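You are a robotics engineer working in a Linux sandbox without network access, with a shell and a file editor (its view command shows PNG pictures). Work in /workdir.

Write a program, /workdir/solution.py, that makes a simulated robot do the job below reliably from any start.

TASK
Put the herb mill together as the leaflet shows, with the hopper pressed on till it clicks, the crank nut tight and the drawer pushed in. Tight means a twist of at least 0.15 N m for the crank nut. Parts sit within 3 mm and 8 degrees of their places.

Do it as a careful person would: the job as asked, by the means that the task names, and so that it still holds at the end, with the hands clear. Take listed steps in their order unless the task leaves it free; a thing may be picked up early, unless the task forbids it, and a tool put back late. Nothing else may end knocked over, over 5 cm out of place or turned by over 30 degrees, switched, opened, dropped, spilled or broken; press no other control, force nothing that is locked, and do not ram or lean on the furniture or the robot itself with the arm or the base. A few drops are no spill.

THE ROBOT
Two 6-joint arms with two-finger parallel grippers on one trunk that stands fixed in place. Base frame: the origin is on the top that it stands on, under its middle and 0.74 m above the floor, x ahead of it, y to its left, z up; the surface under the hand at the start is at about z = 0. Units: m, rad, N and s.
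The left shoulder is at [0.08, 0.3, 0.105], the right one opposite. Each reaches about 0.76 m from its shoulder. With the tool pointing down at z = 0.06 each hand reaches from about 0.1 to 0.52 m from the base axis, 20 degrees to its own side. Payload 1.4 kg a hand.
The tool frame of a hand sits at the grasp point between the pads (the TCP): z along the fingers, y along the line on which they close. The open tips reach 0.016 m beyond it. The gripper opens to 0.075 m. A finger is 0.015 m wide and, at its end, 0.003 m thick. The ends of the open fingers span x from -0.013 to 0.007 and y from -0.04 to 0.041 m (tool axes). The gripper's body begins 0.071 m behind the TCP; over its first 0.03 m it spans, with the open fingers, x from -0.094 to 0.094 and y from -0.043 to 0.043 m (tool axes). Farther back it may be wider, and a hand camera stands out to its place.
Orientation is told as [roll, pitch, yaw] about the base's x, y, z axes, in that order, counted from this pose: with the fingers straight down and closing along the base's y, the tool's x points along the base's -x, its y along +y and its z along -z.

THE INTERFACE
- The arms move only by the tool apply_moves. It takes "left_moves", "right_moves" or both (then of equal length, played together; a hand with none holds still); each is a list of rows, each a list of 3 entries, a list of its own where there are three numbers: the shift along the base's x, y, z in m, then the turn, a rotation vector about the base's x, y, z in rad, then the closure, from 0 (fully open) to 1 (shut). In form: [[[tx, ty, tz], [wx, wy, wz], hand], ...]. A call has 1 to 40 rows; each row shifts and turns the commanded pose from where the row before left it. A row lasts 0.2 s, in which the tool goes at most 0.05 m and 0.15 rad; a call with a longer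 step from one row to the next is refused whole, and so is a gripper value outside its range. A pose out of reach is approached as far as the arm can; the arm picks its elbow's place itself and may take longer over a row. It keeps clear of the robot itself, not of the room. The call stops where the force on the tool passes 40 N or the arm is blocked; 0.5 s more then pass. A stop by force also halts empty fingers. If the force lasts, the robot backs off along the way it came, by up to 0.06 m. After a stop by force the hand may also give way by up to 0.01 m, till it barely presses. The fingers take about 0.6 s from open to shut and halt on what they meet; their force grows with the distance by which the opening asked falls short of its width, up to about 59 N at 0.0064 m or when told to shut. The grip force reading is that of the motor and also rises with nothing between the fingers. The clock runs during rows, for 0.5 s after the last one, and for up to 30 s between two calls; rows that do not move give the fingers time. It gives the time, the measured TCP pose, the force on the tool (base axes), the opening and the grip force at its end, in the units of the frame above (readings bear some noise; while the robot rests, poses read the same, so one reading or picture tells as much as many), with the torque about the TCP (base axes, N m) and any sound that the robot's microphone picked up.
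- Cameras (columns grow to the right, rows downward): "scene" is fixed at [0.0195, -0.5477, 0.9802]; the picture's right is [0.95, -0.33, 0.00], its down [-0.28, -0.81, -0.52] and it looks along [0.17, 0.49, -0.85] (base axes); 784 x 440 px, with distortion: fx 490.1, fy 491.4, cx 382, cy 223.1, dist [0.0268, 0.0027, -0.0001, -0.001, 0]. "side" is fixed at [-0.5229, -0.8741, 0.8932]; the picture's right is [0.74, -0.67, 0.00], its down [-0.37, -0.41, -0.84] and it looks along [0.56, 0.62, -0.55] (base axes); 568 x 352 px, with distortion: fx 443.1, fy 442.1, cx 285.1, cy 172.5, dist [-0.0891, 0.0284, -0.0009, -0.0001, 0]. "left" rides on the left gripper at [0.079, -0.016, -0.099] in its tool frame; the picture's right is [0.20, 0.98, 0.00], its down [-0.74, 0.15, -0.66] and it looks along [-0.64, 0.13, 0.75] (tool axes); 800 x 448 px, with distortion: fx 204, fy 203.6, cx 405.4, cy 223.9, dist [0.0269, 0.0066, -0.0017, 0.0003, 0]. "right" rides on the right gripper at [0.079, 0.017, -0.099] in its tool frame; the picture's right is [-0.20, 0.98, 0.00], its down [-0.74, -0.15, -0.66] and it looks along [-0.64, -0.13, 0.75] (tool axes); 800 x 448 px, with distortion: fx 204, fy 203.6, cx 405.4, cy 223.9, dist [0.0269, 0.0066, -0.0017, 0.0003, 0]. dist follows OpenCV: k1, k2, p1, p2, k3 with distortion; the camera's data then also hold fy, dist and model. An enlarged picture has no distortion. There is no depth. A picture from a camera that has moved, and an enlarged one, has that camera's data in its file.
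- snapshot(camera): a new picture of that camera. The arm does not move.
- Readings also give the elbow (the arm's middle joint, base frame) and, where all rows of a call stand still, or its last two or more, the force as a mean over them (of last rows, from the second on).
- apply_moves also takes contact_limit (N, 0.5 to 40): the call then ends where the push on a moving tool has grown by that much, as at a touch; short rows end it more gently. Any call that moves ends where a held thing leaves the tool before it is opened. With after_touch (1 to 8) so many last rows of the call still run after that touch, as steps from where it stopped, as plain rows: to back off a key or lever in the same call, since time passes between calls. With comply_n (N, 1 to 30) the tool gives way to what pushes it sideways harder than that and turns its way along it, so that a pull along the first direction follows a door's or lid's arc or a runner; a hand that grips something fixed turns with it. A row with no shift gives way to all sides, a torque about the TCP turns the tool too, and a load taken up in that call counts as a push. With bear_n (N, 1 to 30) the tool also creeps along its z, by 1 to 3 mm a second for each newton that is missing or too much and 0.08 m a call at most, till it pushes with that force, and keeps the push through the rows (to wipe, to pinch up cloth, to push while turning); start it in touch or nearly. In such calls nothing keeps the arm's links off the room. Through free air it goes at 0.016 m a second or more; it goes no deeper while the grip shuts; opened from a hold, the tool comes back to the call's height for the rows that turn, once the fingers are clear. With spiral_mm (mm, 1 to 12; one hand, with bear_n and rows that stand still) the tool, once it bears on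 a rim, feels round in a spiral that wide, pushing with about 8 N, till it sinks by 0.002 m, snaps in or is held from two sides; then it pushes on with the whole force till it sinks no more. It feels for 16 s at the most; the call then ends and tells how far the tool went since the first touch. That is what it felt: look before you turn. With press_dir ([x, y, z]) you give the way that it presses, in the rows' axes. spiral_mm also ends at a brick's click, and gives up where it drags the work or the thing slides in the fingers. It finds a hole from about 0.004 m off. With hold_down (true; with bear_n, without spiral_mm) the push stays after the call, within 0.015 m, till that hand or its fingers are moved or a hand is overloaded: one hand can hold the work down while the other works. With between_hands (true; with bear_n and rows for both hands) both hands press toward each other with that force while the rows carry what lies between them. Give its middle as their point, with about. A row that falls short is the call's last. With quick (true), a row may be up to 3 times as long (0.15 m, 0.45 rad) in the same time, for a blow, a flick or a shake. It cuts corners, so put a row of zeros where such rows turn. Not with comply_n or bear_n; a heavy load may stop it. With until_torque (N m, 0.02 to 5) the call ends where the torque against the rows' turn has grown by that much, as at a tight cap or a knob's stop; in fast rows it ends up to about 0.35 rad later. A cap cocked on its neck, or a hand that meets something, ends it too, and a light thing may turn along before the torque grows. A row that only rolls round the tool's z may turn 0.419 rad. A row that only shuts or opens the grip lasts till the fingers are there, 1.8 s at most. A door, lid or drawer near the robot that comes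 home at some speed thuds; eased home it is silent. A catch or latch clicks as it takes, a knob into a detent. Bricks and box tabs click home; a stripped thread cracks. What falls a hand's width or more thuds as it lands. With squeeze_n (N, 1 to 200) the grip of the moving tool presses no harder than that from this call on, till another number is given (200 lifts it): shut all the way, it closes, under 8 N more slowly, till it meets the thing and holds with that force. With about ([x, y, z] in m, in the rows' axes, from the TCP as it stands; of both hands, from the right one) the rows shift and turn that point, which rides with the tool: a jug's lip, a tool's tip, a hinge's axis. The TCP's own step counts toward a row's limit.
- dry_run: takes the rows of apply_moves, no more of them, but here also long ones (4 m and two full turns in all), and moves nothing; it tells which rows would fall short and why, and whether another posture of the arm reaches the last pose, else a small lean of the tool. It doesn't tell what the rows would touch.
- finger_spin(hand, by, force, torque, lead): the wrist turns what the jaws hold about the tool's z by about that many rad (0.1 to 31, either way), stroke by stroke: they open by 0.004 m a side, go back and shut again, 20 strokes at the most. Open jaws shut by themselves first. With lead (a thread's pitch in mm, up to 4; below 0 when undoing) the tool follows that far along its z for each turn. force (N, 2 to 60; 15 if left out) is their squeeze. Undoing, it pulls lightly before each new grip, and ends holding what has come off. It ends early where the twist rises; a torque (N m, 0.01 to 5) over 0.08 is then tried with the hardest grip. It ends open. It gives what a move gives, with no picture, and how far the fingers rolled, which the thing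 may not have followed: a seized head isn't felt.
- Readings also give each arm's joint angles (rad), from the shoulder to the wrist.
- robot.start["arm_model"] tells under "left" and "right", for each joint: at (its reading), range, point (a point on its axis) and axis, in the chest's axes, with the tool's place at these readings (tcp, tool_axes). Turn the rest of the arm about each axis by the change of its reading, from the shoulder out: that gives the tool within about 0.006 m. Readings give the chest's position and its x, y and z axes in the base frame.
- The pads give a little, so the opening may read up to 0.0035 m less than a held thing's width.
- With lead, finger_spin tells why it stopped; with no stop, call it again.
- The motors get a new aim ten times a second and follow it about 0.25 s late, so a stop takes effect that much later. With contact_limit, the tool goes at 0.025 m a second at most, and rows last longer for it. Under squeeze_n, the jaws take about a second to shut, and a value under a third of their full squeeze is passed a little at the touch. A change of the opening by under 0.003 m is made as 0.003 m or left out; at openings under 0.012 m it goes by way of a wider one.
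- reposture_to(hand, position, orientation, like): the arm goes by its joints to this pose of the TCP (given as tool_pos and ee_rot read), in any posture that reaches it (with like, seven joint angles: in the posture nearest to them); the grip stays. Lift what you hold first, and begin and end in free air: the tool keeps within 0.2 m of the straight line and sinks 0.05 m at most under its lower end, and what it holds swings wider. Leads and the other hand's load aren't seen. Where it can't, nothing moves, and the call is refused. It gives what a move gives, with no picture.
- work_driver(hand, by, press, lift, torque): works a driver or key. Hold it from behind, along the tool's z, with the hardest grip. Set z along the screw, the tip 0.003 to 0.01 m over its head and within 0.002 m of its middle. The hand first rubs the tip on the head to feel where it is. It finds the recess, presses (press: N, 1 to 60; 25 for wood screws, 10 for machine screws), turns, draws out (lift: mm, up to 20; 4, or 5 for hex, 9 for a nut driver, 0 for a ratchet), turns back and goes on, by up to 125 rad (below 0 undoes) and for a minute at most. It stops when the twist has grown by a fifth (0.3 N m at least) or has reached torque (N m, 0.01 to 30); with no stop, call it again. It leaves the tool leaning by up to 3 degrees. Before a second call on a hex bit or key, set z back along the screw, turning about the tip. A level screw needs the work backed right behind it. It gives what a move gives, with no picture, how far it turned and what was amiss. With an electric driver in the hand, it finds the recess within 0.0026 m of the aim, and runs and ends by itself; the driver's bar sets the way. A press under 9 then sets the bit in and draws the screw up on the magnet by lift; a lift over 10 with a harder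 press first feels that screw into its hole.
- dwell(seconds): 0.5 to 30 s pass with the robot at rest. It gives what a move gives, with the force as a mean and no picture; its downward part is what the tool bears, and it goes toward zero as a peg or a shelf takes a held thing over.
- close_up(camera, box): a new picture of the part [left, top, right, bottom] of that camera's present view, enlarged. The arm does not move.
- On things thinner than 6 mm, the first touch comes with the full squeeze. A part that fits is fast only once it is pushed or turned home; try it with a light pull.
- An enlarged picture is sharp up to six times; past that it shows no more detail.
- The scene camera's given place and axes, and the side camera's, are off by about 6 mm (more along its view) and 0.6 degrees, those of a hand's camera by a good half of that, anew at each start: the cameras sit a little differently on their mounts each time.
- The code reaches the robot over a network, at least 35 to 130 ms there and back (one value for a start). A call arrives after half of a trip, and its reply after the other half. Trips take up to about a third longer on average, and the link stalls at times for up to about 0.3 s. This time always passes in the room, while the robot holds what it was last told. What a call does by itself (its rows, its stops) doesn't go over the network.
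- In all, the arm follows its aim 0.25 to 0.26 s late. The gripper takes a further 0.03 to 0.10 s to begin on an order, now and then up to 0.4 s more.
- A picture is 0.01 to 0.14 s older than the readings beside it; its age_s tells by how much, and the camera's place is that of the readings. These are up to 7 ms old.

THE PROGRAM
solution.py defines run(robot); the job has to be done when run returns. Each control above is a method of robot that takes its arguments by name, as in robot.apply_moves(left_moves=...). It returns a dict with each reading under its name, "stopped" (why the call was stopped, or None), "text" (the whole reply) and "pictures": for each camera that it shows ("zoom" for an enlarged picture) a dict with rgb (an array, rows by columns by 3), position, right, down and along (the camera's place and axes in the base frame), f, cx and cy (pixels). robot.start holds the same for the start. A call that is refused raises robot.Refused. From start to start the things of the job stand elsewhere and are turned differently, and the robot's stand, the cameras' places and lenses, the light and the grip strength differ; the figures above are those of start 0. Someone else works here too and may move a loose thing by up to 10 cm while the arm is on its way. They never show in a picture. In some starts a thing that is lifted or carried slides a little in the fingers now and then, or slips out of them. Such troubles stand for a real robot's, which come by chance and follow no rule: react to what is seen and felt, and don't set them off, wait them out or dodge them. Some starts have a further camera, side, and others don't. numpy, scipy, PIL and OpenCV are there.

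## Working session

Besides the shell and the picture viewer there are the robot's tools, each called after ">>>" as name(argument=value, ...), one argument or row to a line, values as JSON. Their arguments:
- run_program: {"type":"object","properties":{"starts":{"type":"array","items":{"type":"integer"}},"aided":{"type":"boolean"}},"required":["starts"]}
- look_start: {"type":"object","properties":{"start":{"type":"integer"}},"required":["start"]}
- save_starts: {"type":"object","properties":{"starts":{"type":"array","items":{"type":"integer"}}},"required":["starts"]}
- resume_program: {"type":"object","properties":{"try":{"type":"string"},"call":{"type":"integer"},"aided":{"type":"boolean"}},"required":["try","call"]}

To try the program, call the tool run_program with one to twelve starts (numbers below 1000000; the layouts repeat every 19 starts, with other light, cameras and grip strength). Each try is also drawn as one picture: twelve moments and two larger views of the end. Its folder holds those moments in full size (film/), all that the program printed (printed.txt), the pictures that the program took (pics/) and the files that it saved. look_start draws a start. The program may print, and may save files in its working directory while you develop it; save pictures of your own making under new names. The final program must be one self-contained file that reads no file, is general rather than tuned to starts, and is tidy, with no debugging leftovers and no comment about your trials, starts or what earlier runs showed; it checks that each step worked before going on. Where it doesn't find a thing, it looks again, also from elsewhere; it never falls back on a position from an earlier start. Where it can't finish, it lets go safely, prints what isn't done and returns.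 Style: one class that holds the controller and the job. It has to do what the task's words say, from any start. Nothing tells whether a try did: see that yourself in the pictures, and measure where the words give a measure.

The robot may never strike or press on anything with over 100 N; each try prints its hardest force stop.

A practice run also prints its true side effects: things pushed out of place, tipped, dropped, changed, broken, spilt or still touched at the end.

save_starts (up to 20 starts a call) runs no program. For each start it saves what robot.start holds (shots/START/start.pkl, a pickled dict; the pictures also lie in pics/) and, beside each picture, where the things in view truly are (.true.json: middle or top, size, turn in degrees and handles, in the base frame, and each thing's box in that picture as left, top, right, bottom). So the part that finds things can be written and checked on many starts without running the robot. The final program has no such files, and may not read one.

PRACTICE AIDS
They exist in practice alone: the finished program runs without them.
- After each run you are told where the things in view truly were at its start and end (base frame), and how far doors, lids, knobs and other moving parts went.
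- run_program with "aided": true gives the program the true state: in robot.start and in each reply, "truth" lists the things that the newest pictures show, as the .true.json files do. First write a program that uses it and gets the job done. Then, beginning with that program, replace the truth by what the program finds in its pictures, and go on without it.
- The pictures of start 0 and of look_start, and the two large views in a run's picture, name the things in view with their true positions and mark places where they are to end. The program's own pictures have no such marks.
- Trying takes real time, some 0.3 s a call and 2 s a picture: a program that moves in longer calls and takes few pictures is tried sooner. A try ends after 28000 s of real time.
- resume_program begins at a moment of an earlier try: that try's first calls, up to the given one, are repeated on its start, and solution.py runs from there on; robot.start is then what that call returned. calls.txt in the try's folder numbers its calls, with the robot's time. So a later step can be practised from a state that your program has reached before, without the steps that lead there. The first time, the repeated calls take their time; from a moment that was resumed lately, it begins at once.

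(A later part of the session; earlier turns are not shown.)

```bash
cd /workdir && ls && wc -l src/* && cat lg.sh
```

```text
__pycache__
arm0.pkl
arm0.py
arm10.pkl
arm8.pkl
build.py
core.py
dev_tail.py
ed.py
exp
lg.sh
lib.py
m_arm.py
m_arm2.py
m_arm3.py
m_base.py
m_parts.py
mock.py
mont.py
off.py
ov.py
pics
room.py
runs
shapes0.py
shapes1.py
shots
solution.py
src
start0
t1.py
t2.py
t3.py
t_crank.py
t_dims.py
t_e.py
t_fingers.py
t_lag.py
t_lay.py
t_match.py
t_nut.py
t_ortho.py
t_plan.py
t_plan2.py
t_scan.py
t_shank.py
t_sweep.py
t_tight.py
t_tmp.py
v
vis.py
   195 src/a_geometry.py
   285 src/b_shapes.py
   265 src/c_vision.py
   112 src/d_search.py
    97 src/e_parts.py
   120 src/f_state.py
   220 src/g_motion.py
   238 src/h_looking.py
   333 src/i_handling.py
    98 src/j_nut.py
   150 src/k_job.py
  2113 total
#!/bin/bash
# lg.sh RUN_K [regex to keep] [from] [to]
d=runs/${1%_*}_start${1#*_}; awk -v a=${3:-0} -v b=${4:-99999} '$1>=a && $1<=b' $d/log.txt | grep -E "${2:-.}" | sed "s/{.pace.: 0\.[0-9]*}//; s/{.pace.: 0\.[0-9]*, /{/; s/  */ /g; s/\[ /[/g; s/ \]/]/g" | cut -c1-${W:-190}
```

```bash
cd /workdir && cat src/e_parts* src/f_state* src/g_motion*
```

```text
# ---------------------------------------------------------------- the parts

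TALLEST_PART = .125
RESTS = np.array([[swing, shoulder, elbow, 1.3, 0, 0] for swing in (0, .5, -.5, 1, 1.4, -1)
                  for shoulder, elbow in ((-.55, 1.75), (-.35, 1.15))])
ARMS_APART = .08
LEAST_MERIT, GOOD_MERIT = .25, .36
ROUND = 24
GOOD_RATING, FAIR_RATING, POOR_RATING, EMPTY_GAP = .5, .1, .002, .001
CLEAR_HEIGHT, PATIENCE, BASE_RELIEF = .19, 6, 12
PAD, OPENING, LIFT, HOVER = .009, .018, .03, .012
APPROACH = shift(0, 0, -.04)
UPRIGHT, UPSIDE_DOWN, LYING = np.eye(4), turn(Y, PI), turn(Y, PI / 2)


def grips(centres, headings, tilts):
    """Tool poses in a part's frame that have the pads on a centre, by heading and by tilt about the closing line."""
    which, angle, tilt = every(range(len(centres)), np.radians(headings), np.radians(tilts))
    return shift(np.array(centres)[which]) @ turn(Z, angle) @ turn(Y, -tilt) @ FINGERS_DOWN @ shift(0, 0, -PAD)


def part(shape, folds, rests, holds, widths, seat, gates=(), way=UP, release=-.003, slack=.004, leeway=0.):
    """A part: how many headings round its axis are alike, the ways it can lie, its grips and their widths,
    its seat in the base's frame, and the way out of there.

    Each gate is a narrow on the way in: how far from the seat, the part that forms it, and the play it leaves.
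    The part is let go at release from its seat and should then be within slack of it. On the bench it may be
    set down aslant by its leeway.
    """
    corners = shape.faces.reshape(-1, 3)
    middle = (corners.min(0) + corners.max(0)) / 2
    return Record(shape=shape, hull=outposts(shape, 20), middle=middle, size=norm(corners - middle, axis=1).max(),
                  folds=folds, likes=turn(Z, np.arange(folds) * 2 * PI / folds),
                  rests=[grounded(shape, rest @ shift(-middle)) for rest in rests], grips=holds,
                  widths=np.array(widths), width=np.max(widths),
                  seat=shift(seat), gates=gates, way=np.array(way), release=release, slack=slack, leeway=leeway)


def grounded(shape, pose):
    return shift(0, 0, -moved(pose, shape.faces.reshape(-1, 3))[:, Z].min()) @ pose


TILTS, ALL_TILTS = np.arange(-45, 61, 7.5), np.arange(-180, 180, 7.5)
PARTS = {
    "base": part(base_shape(), 1, [UPRIGHT], grips([(0, 0, .0665)], range(0, 360, 15), TILTS), .062, (0, 0, 0)),
    "ring": part(ring_shape(), 2, [UPRIGHT, UPSIDE_DOWN, turn(X, PI / 2)],
                 grips([(0, 0, .021)], range(0, 180, 15), ALL_TILTS), .047, (0, 0, .058), [(.0115, "base", .0008)],
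                 leeway=.26),
    "spindle": part(spindle_shape(), ROUND, [UPRIGHT, turn(Y, 1.693)],
                    grips([(0, 0, .072), (0, 0, .055)], [0], ALL_TILTS) @ shift(-.002 * UP), .0116, (0, 0, .0492),
                    [(.033, "base", .004), (.021, "base", .002), (.005, "base", .001)]),
    "hopper": part(hopper_shape(), ROUND, [UPRIGHT, UPSIDE_DOWN, turn(Y, 1.35)],
                   grips([(0, .0433, .056)], [0, 180], ALL_TILTS), .0034, (0, 0, .058),
                   [(.104, "spindle", .008), (.066, "spindle", .003), (.041, "spindle", .002), (.0115, "base", .001)]),
    "bush": part(bush_shape(), ROUND, [UPRIGHT, UPSIDE_DOWN, LYING],
                 grips([(0, 0, z) for z in (.017, .013, .007)], [0], ALL_TILTS), .023, (0, 0, .097),
                 [(.065, "spindle", .0015), (.051, "spindle", .001), (.0397, "spindle", .001), (.0077, "hopper", .001)],
                 leeway=.26),
    "lid": part(lid_shape(), ROUND, [UPRIGHT, UPSIDE_DOWN], grips([(0, 0, .021)], [0], TILTS), .025, (0, 0, .1125),
                [(.0497, "spindle", .0015), (.0357, "spindle", .001), (.0242, "spindle", .001)]),
    "crank": part(crank_shape(), 1, [UPRIGHT, turn(X, PI / 2), turn(X, -PI / 2)],
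                  grips([(0, 0, .011)], [0, 180], TILTS), .022, (0, 0, .1367),
                  [(.0255, "spindle", .0008), (.0115, "spindle", .0006)]),
    "nut": part(nut_shape(), ROUND, [UPRIGHT, UPSIDE_DOWN, LYING], grips([(0, 0, .012), (0, 0, .003)], [0], ALL_TILTS), .0259,
                (0, 0, .1487), [(.0135, "spindle", .0006)], release=.001, slack=.0095, leeway=.26),
    "drawer": part(drawer_shape(), 1, [UPRIGHT], 
                   np.vstack([grips([(x, -.0348, .031) for x in (-.015, .015)], [0, 180], TILTS),
                              grips([(x, y, .024) for x in (-.0332, .0332) for y in (-.016, -.003, .03)], [90, 270], TILTS)]),
                   (.004, .008),
                   (0, -.0192, .013), [(.0873, "base", .001)], (0, -1, 0), release=.05, slack=.06),
}
DRAWER_PUSHES = (grips([(0, -.061, .018)], range(0, 360, 15), range(-30, 46, 15))[:, None] @ shift(PAD * UP)
                 @ turn(X, np.radians([-30, -15, 0, 15, 30])) @ shift(-PAD * UP)).reshape(-1, 4, 4)
HUB_PRESSES, HUB_GAP = grips([(0, 0, .0497)], [0], TILTS[TILTS > 0]) @ shift(-.006, 0, PAD - .014), .019
KNOB_GRIPS, KNOB_WIDTH = grips([(.0755, 0, .028)], range(120, 241, 20), TILTS[TILTS > 0]), .0215
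KNOB_TRACK = lathe([(.064, -.006), (.087, -.006), (.087, .034), (.064, .034), (.064, -.006)], ANY, 1)
STROKE_STEP, PITCH, HANDS_APART = PI / 24, .001, .03
SNUG_TWIST, TIGHT_TWIST = .3, .4
SEARCH_ORDER = ("base", "drawer", "hopper", "lid", "crank", "ring", "nut", "bush", "spindle")
SHORT_ANGLES = np.radians([0] + [sign * angle for angle in range(15, 181, 15) for sign in (1, -1)])
SKEWS = (0, .3, -.3, .55, -.55)
# What tells a part's heading: its key, the body that may hide the key, and the turns to try.
KEYS = {"base": (plate_shape(.002), block([-.05, -.05, .012], [.05, .05, .058], ANY), turn(Z, np.arange(4) * PI / 2)),
        "ring": (lugs_shape(), lathe([(0, 0), (.0232, 0), (.0232, .024), (0, .024)], ANY, 1), turn(Z, np.arange(0, PI, .04))),
        "spindle": (shank_shape(.0005), lathe([(.003, .0987), (.003, .113)], ANY, 1), turn(Z, np.arange(0, PI / 2, .03)))}
LOOKALIKES = {"hopper": ["lid"], "lid": ["hopper"], "nut": ["bush"], "bush": ["nut"]}


def first_guesses(part):
    """Poses over the origin to match a part from, each with the doubt in its heading."""
    for rest in part.rests:
        folds = part.folds if abs(rest[Z, Z]) > .99 else 1
        if folds == ROUND:
            yield rest, .001
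        else:
            yield from ((turn(Z, angle) @ rest, .2) for angle in np.arange(0, 2 * PI / folds - .01, PI / 6))

# ---------------------------------------------------------------- the builder

class Setback(Exception):
    """A step went wrong in a way that another try may mend."""


class MillBuilder:
    """Keeps track of the arms and the things, moves the arms, and builds the mill."""

    def __init__(self, robot):
        self.robot, self.rng = robot, np.random.default_rng(0)
        self.postures = looking_postures(self.rng)
        self.things, self.doubt = {}, np.zeros((0, 0))
        self.lenses, self.fitted, self.arms_apart = {}, ["base"], ARMS_APART
        for side in SIDES:
            self.put(side + " foot", FEET[side], spread(.005, .004, .003, .008, .012, .001))
            hand = self.put(side, np.eye(4), spread(*np.repeat([.03, DRIFT, .02, .0015], 6)))
            hand.parent, hand.flaws = side + " foot", np.r_[np.zeros(18), BACKLASH].reshape(4, 6)
            hand.reading = self.joints_read(side, robot.start)
            hand.aim, hand.sense, hand.closure = hand.reading, np.zeros(6), 0.
            hand.droop, hand.lag = np.zeros(6), LAG
        self.read(robot.start)
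        for eye in (*SIDES, "scene"):
            lens = self.lenses[eye] = make_view(robot.start["pictures"][eye])
            shift_error, turn_error, parent = (.003, .007, eye) if eye in SIDES else (.008, .012, None)
            lens.mount = self.put(eye + " camera", lens.pose, spread(*[shift_error] * 3, *[turn_error] * 3), parent).pose

    # ------------------------------------------------------------ the filter

    def put(self, name, pose, covariance, parent=None, shape=None):
        """Starts afresh on a thing at a pose in the room; from now on it rides with the parent."""
        if name not in self.things:
            size = len(self.doubt)
            self.things[name] = Record(at=slice(size, size + len(covariance)), twists=np.eye(6), shape=None)
            self.doubt = block_diag(self.doubt, covariance)
        thing, frame = self.things[name], self.pose(parent)
        thing.pose, thing.parent, thing.shape = inverse(frame) @ pose, parent, shape or thing.shape
        self.doubt[thing.at], self.doubt[:, thing.at] = 0, 0
        self.loosen(name, covariance)
        return thing

    def loosen(self, name, covariance):
        """Adds doubt, given in the room's axes, to a thing that may have shifted."""
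        thing = self.things[name]
        axes = np.kron(np.eye(len(covariance) // 3), self.pose(thing.parent)[:3, :3])
        self.doubt[thing.at, thing.at] += axes.T @ covariance @ axes

    def pose(self, name):
        return np.eye(4) if name is None else self.pose(self.things[name].parent) @ self.things[name].pose

    def slopes(self, name, point):
        """How the filter's state twists a thing about a point."""
        if name is None:
            return np.zeros((6, len(self.doubt)))
        thing = self.things[name]
        slopes = self.slopes(thing.parent, point)
        axes = np.kron(np.eye(2), self.pose(thing.parent)[:3, :3])
        slopes[:, thing.at] += lever(point - self.pose(name)[:3, 3]) @ axes @ thing.twists
        return slopes

    def against(self, name, other):
        """The slopes and the covariance of a thing's pose against another thing."""
        point = self.pose(name)[:3, 3]
        slopes = self.slopes(name, point) - self.slopes(other, point)
        return slopes, slopes @ self.doubt @ slopes.T + 1e-12 * np.eye(6)

    def absorb(self, name, camera, fit):
        """Takes a match into the filter."""
        gain = self.doubt @ self.against(name, camera)[0].T
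        change = gain @ np.linalg.solve(fit.covariance, twist_between(self.pose(name), fit.pose))
        self.doubt -= gain @ np.linalg.solve(np.eye(6) + fit.information @ fit.covariance, fit.information) @ gain.T
        self.doubt = (self.doubt + self.doubt.T) / 2
        for key, thing in self.things.items():
            if key in SIDES:
                thing.flaws = thing.flaws + change[thing.at].reshape(4, 6)
                self.refresh(thing)
            else:
                thing.pose = nudged(thing.pose, change[thing.at])

    @staticmethod
    def flaw_shares(joints, sense):
        """How much a joint's offset, drift, sag and backlash each add to its reading."""
        return np.array([np.ones(6), np.ones(6), overhang(joints), sense])

    def refresh(self, hand):
        shares = self.flaw_shares(hand.reading, hand.sense)
        hand.joints = hand.reading + (shares * hand.flaws).sum(0)
        frames = arm_frames(hand.joints)
        hand.pose, hand.twists = frames[-1], np.tile(joint_twists(frames), 4) * shares.ravel()

    @staticmethod
    def joints_read(side, reply):
        tool = pose_from(reply[side + "_tool_pos"], Rotation.from_euler("xyz", reply[side + "_ee_rot"]).as_matrix())
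        return arm_joints(inverse(FEET[side]) @ tool @ FINGERS_DOWN)

    def follow(self, side, reading):
        """Takes in an arm's joints. The farther it has moved, the more of their drift is new."""
        hand = self.things[side]
        kept = np.exp(-norm(reading - hand.reading) / .6)
        drift = slice(hand.at.start + 6, hand.at.start + 12)
        self.doubt[drift] *= kept
        self.doubt[:, drift] *= kept
        self.doubt[drift, drift] += (1 - kept ** 2) * DRIFT ** 2 * np.eye(6)
        hand.flaws[1] *= kept
        hand.reading = reading
        self.refresh(hand)

    def read(self, reply):
        for side in SIDES:
            hand = self.things[side]
            hand.gap = max(0, reply[side + "_finger_gap"])
            hand.shape = joined(*finger_shapes(hand.gap))
            self.follow(side, self.joints_read(side, reply))

    def held_by(self, side):
        return next((name for name in PARTS if name in self.things and self.things[name].parent == side), None)

    def known_things(self):
        return [name for name, thing in self.things.items() if thing.shape and name not in SIDES]

    # ------------------------------------------------------------ moving

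    def joints_for(self, side, tools):
        return arm_joints(inverse(self.pose(side + " foot")) @ tools)

    def tools_at(self, side, joints):
        return self.pose(side + " foot") @ arm_frames(joints)[-1]

    def send(self, side, twists, **options):
        """Plays rows on one arm, up to a stop."""
        hand = self.things[side]
        rows = [[twist[:3].tolist(), twist[3:].tolist(), float(hand.closure)] for twist in twists]
        for first in range(0, len(rows), 40):
            for twist in twists[first:first + 40]:
                hand.aim = arm_joints(nudged(arm_frames(hand.aim)[-1], twist))
            reply = self.robot.apply_moves(**{side + "_moves": rows[first:first + 40]}, **options)
            self.read(reply)
            if reply["stopped"]:
                hand.aim = hand.reading
                break
            if "out of reach" in reply["text"]:
                hand.aim = hand.reading + self.lead(hand, hand.reading)
                raise Setback(f"the {side} arm can't get there")
        return reply

    @staticmethod
    def lead(hand, joints):
        """How far the motors' aim has to lie past the joints, against friction and weight."""
        return hand.droop + hand.sense * (hand.lag + LOAD_LAG * overhang(joints))

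    def drive(self, side, path, pace=.75, free=True, **options):
        """Takes an arm along a path of true joint values. Where it moves freely, it learns its lead."""
        hand = self.things[side]
        aim, here, twists = hand.aim, hand.joints, []
        for joints in path:
            moving = np.abs(joints - here) > .0015
            hand.sense = np.where(moving, np.sign(joints - here), hand.sense)
            wanted = joints - (self.flaw_shares(joints, hand.sense) * hand.flaws).sum(0)
            following = np.where(moving, wanted + self.lead(hand, joints), aim)
            twists += list(rows_between(aim, following, pace))
            aim, here = following, np.where(moving, joints, here)
        driven = aim != hand.aim
        twists[-1:] = np.outer([.6, .3, .1, 0] if len(twists) > 3 else [1, 0], twists[-1])
        reply = self.send(side, twists, **options)
        if reply["stopped"] and free:
            raise Setback(f"the {side} arm was {reply['stopped']}")
        short = (hand.aim - hand.reading - self.lead(hand, hand.reading)) * driven
        if free and np.abs(short).max() > .07:
            raise Setback(f"something is in the {side} arm's way")
        if free:
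            hand.droop, hand.lag = hand.droop + .4 * short, hand.lag + .15 * short * hand.sense
        elif not reply["stopped"]:
            hand.droop = hand.droop + .3 * np.clip(short, -.01, .01)
        return reply

    def effort(self, side, force):
        """How far beyond its joints an arm has to aim to press with a force, without turning the hand."""
        return joint_twists(arm_frames(self.things[side].joints))[:3].T @ force / STIFFNESS

    def aim_at(self, side, aim):
        return self.send(side, np.vstack([rows_between(self.things[side].aim, aim, .2), np.zeros((2, 6))]))

    def relax(self, side):
        """Has an arm stop pressing, and stay where it is."""
        self.aim_at(side, self.things[side].reading + self.things[side].droop)

    def line(self, side, goal, step=.01, **options):
        """Takes a hand straight to a pose."""
        start = self.pose(side)
        twist = twist_between(start, goal)
        count = int(max(norm(twist[:3]), .1 * norm(twist[3:])) / step) + 1
        path = self.joints_for(side, nudged(start, np.outer(np.arange(1, count + 1) / count, twist)))
        if joint_room(path).min() < 0:
            raise Setback(f"the {side} hand can't reach that far")
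        return self.drive(side, path, **options)

    def settle(self, side, goal, within=.001):
        """Takes a hand straight to a pose near by, and mends what it falls short of it."""
        for _ in range(4):
            miss = twist_between(self.pose(side), goal)
            if norm(miss[:3]) + .03 * norm(miss[3:]) < within:
                break
            self.line(side, goal, pace=.4)

    def rise(self, side, height):
        """Lifts a hand straight up, leaning it outward where the arm needs that."""
        tool, path = self.pose(side), []
        while tool[Z, 3] < height:
            out = unit((tool[:3, 3] - FEET[side][:3, 3]) * [1, 1, 0])
            choices = nudged(shift(.01 * UP) @ tool, np.outer(np.arange(0, .3, .02), np.r_[0, 0, 0, np.cross(out, UP)]))
            joints = self.joints_for(side, choices)
            best = np.minimum(joint_room(joints), .08).argmax()
            if joint_room(joints[best]) < -.05:
                break
            tool = choices[best]
            path.append(joints[best])
        if path:
            self.drive(side, path[1::2] + path[-1:])

    def fingers(self, side, gap, **options):
        """Sets the gripper and returns its opening."""
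        self.things[side].closure = np.clip(1 - gap / FULL_GAP, 0, 1)
        self.send(side, np.zeros((2, 6)), **options)
        return self.things[side].gap

    def balls(self, side, joints, gap=None, load=None):
        """The centres and radii of balls that fill an arm and its load, and the room that each should have."""
        frames = [self.pose(side + " foot") @ frame for frame in arm_frames(joints)]
        local = hand_balls(self.things[side].gap if gap is None else gap)
        wishes = np.clip(.003 + .2 * (FINGER_TIP - local[:, Z]), 0, .02)
        if load is not None:
            local, wishes = np.vstack([local, np.c_[load, np.zeros(len(load))]]), np.r_[wishes, np.full(len(load), .008)]
        centres = [moved(frames[-1], local[:, :3])] + [moved(frames[joint], [centre]) for joint, *centre, _ in LINK_BALLS]
        return (np.concatenate(centres, -2), np.r_[local[:, 3], [ball[-1] for ball in LINK_BALLS]],
                np.r_[wishes, np.full(len(LINK_BALLS), .025)])

    def load(self, side):
        """Points that span what a hand holds, in its frame."""
        name = self.held_by(side)
        return moved(self.things[name].pose, PARTS[name].hull) if name else None

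    def obstacles(self, *ignored):
        return [(self.pose(name), self.things[name].shape) for name in self.known_things()
                if name not in ignored and self.things[name].parent not in SIDES] + [(np.eye(4), STAND)]

    def apart(self, side, joints, others):
        """For each of an arm's joints, its distance from the other arm at any of that one's."""
        centres, radii, _ = self.balls(side, joints, load=self.load(side))
        theirs, sizes, _ = self.balls(OTHER[side], np.array(others), load=self.load(OTHER[side]))
        mine, few = (np.flatnonzero((size > .015) | (np.arange(len(size)) % 5 == 0)) for size in (radii, sizes))
        between = cdist(centres[:, mine].reshape(-1, 3), theirs[:, few].reshape(-1, 3)) - np.tile(sizes[few], len(theirs))
        return (between.min(1).reshape(len(joints), -1) - radii[mine]).min(1)

    def clearance(self, side, joints, obstacles, gap=None, load=None, margin=0., other=None):
        """The room round an arm at each of the joints, as a share of what it should have, up to 1.

        Other lists joints of the other arm to keep off. Till the parts are all found, any place may hold one.
        """
        centres, radii, wishes = self.balls(side, joints, gap, load)
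        points = centres.reshape(-1, 3)
        if all(name in self.known_things() for name in PARTS):
            room = points[:, Z] - ground_height(moved(inverse(self.pose("bench")), points))
        else:
            room = points[:, Z] - TALLEST_PART * (norm(points[:, :2] - FEET[side][:2, 3], axis=1) > .12)
        for pose, shape in obstacles:
            local = moved(inverse(pose), points)
            near = np.einsum("ij,ij->i", local, local) < (np.abs(shape.faces).max() * 1.2 + .09) ** 2
            room[near] = np.minimum(room[near], distance_to(shape, local[near]))
        shares = ((room.reshape(centres.shape[:-1]) - radii) / np.maximum(wishes, margin)).min(-1)
        if other is not None:
            shares = np.minimum(shares, 1 + (self.apart(side, joints, other) - self.arms_apart) / .03)
        return np.minimum(1, shares)

    def route(self, side, goal):
        """A clear path to the joints: straight if that will do, else where two trees of raised postures meet."""
        start, obstacles = self.things[side].joints, self.obstacles()

        def room(joints):
            return self.clearance(side, joints, obstacles, load=self.load(side), margin=.025,
                                  other=[self.things[OTHER[side]].joints])

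        def clear(a, b):
            steps = np.linspace(a, b, int(norm(b - a) / .05) + 5)
            needed = np.minimum.reduce([np.minimum(.8, end - .1 + 2 * norm(steps - joints, axis=1))
                                        for end, joints in zip(ends, (start, goal))])
            return all((room(steps[first::4]) > needed[first::4]).all() for first in (2, 0, 1, 3))

        def shortened(path):
            for _ in range(25):
                ahead = np.r_[0, np.cumsum(norm(np.diff(path, axis=0), axis=1))]
                near, far = np.sort(np.clip(self.rng.uniform(-.2, 1.2, 2), 0, 1)) * ahead[-1]
                a, b = (np.array([np.interp(at, ahead, joint) for joint in path.T]) for at in (near, far))
                if norm(b - a) < far - near - .05 and clear(a, b):
                    path = np.vstack([path[ahead < near], a, b, path[ahead > far]])
            return list(path[1:])

        ends, trees = room(np.array([start, goal])), ([[start]], [[goal]])
        if ends[1] < 0 or joint_room(goal) < 0:
            return None
        if clear(start, goal):
            return [goal]
        for k in range(150):
            mine, theirs = trees[k % 2], trees[1 - k % 2]
            branch = mine[int(self.rng.random() ** .5 * len(mine))]
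            twists = (self.rng.normal(size=(16, 6)) * [1, 1, .7, 5, 5, 5] + [0, 0, .7, 0, 0, 0]) * self.rng.uniform(.01, .06)
            steps = arm_joints(nudged(arm_frames(branch[-1])[-1], twists))
            steps = steps[(joint_room(steps) > .06) & (room(steps) > min(.8, room(branch[-1][None])[0]))]
            if len(steps) and clear(branch[-1], step := steps[0]):
                mine.append(branch + [step])
                facing = min(theirs, key=lambda other: norm(other[-1] - step) + 3 * self.rng.random())
                if clear(step, facing[-1]):
                    return shortened(np.array(mine[-1] + facing[::-1])[::-1 if k % 2 else 1])
        return None

    def travel(self, side, goal):
        self.make_room(side, np.linspace(self.things[side].joints, goal, 8))
        path = self.route(side, goal)
        if path is None:
            self.rise(side, self.pose(side)[Z, 3] + .04)
            path = self.route(side, goal)
        if path is None:
            raise Setback(f"the {side} arm finds no clear way")
        self.drive(side, path, pace=.45 if self.held_by(side) else .75)

    def rest(self, side, other=None):
        """Draws an arm back over its own side of the bench, and off the given joints of the other arm."""
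        choices = RESTS * [np.sign(FEET[side][Y, 3]), 1, 1, 1, 1, 1]
        room = self.clearance(side, choices, self.obstacles(), load=self.load(side), margin=.02, other=other)
        for goal in choices[room > max(.1, .9 * room.max())]:
            if norm(self.things[side].joints - goal) < .1:
                return
            if (path := self.route(side, goal)) is not None:
                self.drive(side, path)
                return

    def make_room(self, side, postures):
        """Has the other arm keep off these joints of an arm."""
        if self.apart(side, postures, [self.things[OTHER[side]].joints]).min() < self.arms_apart:
            self.rest(OTHER[side], postures)
```

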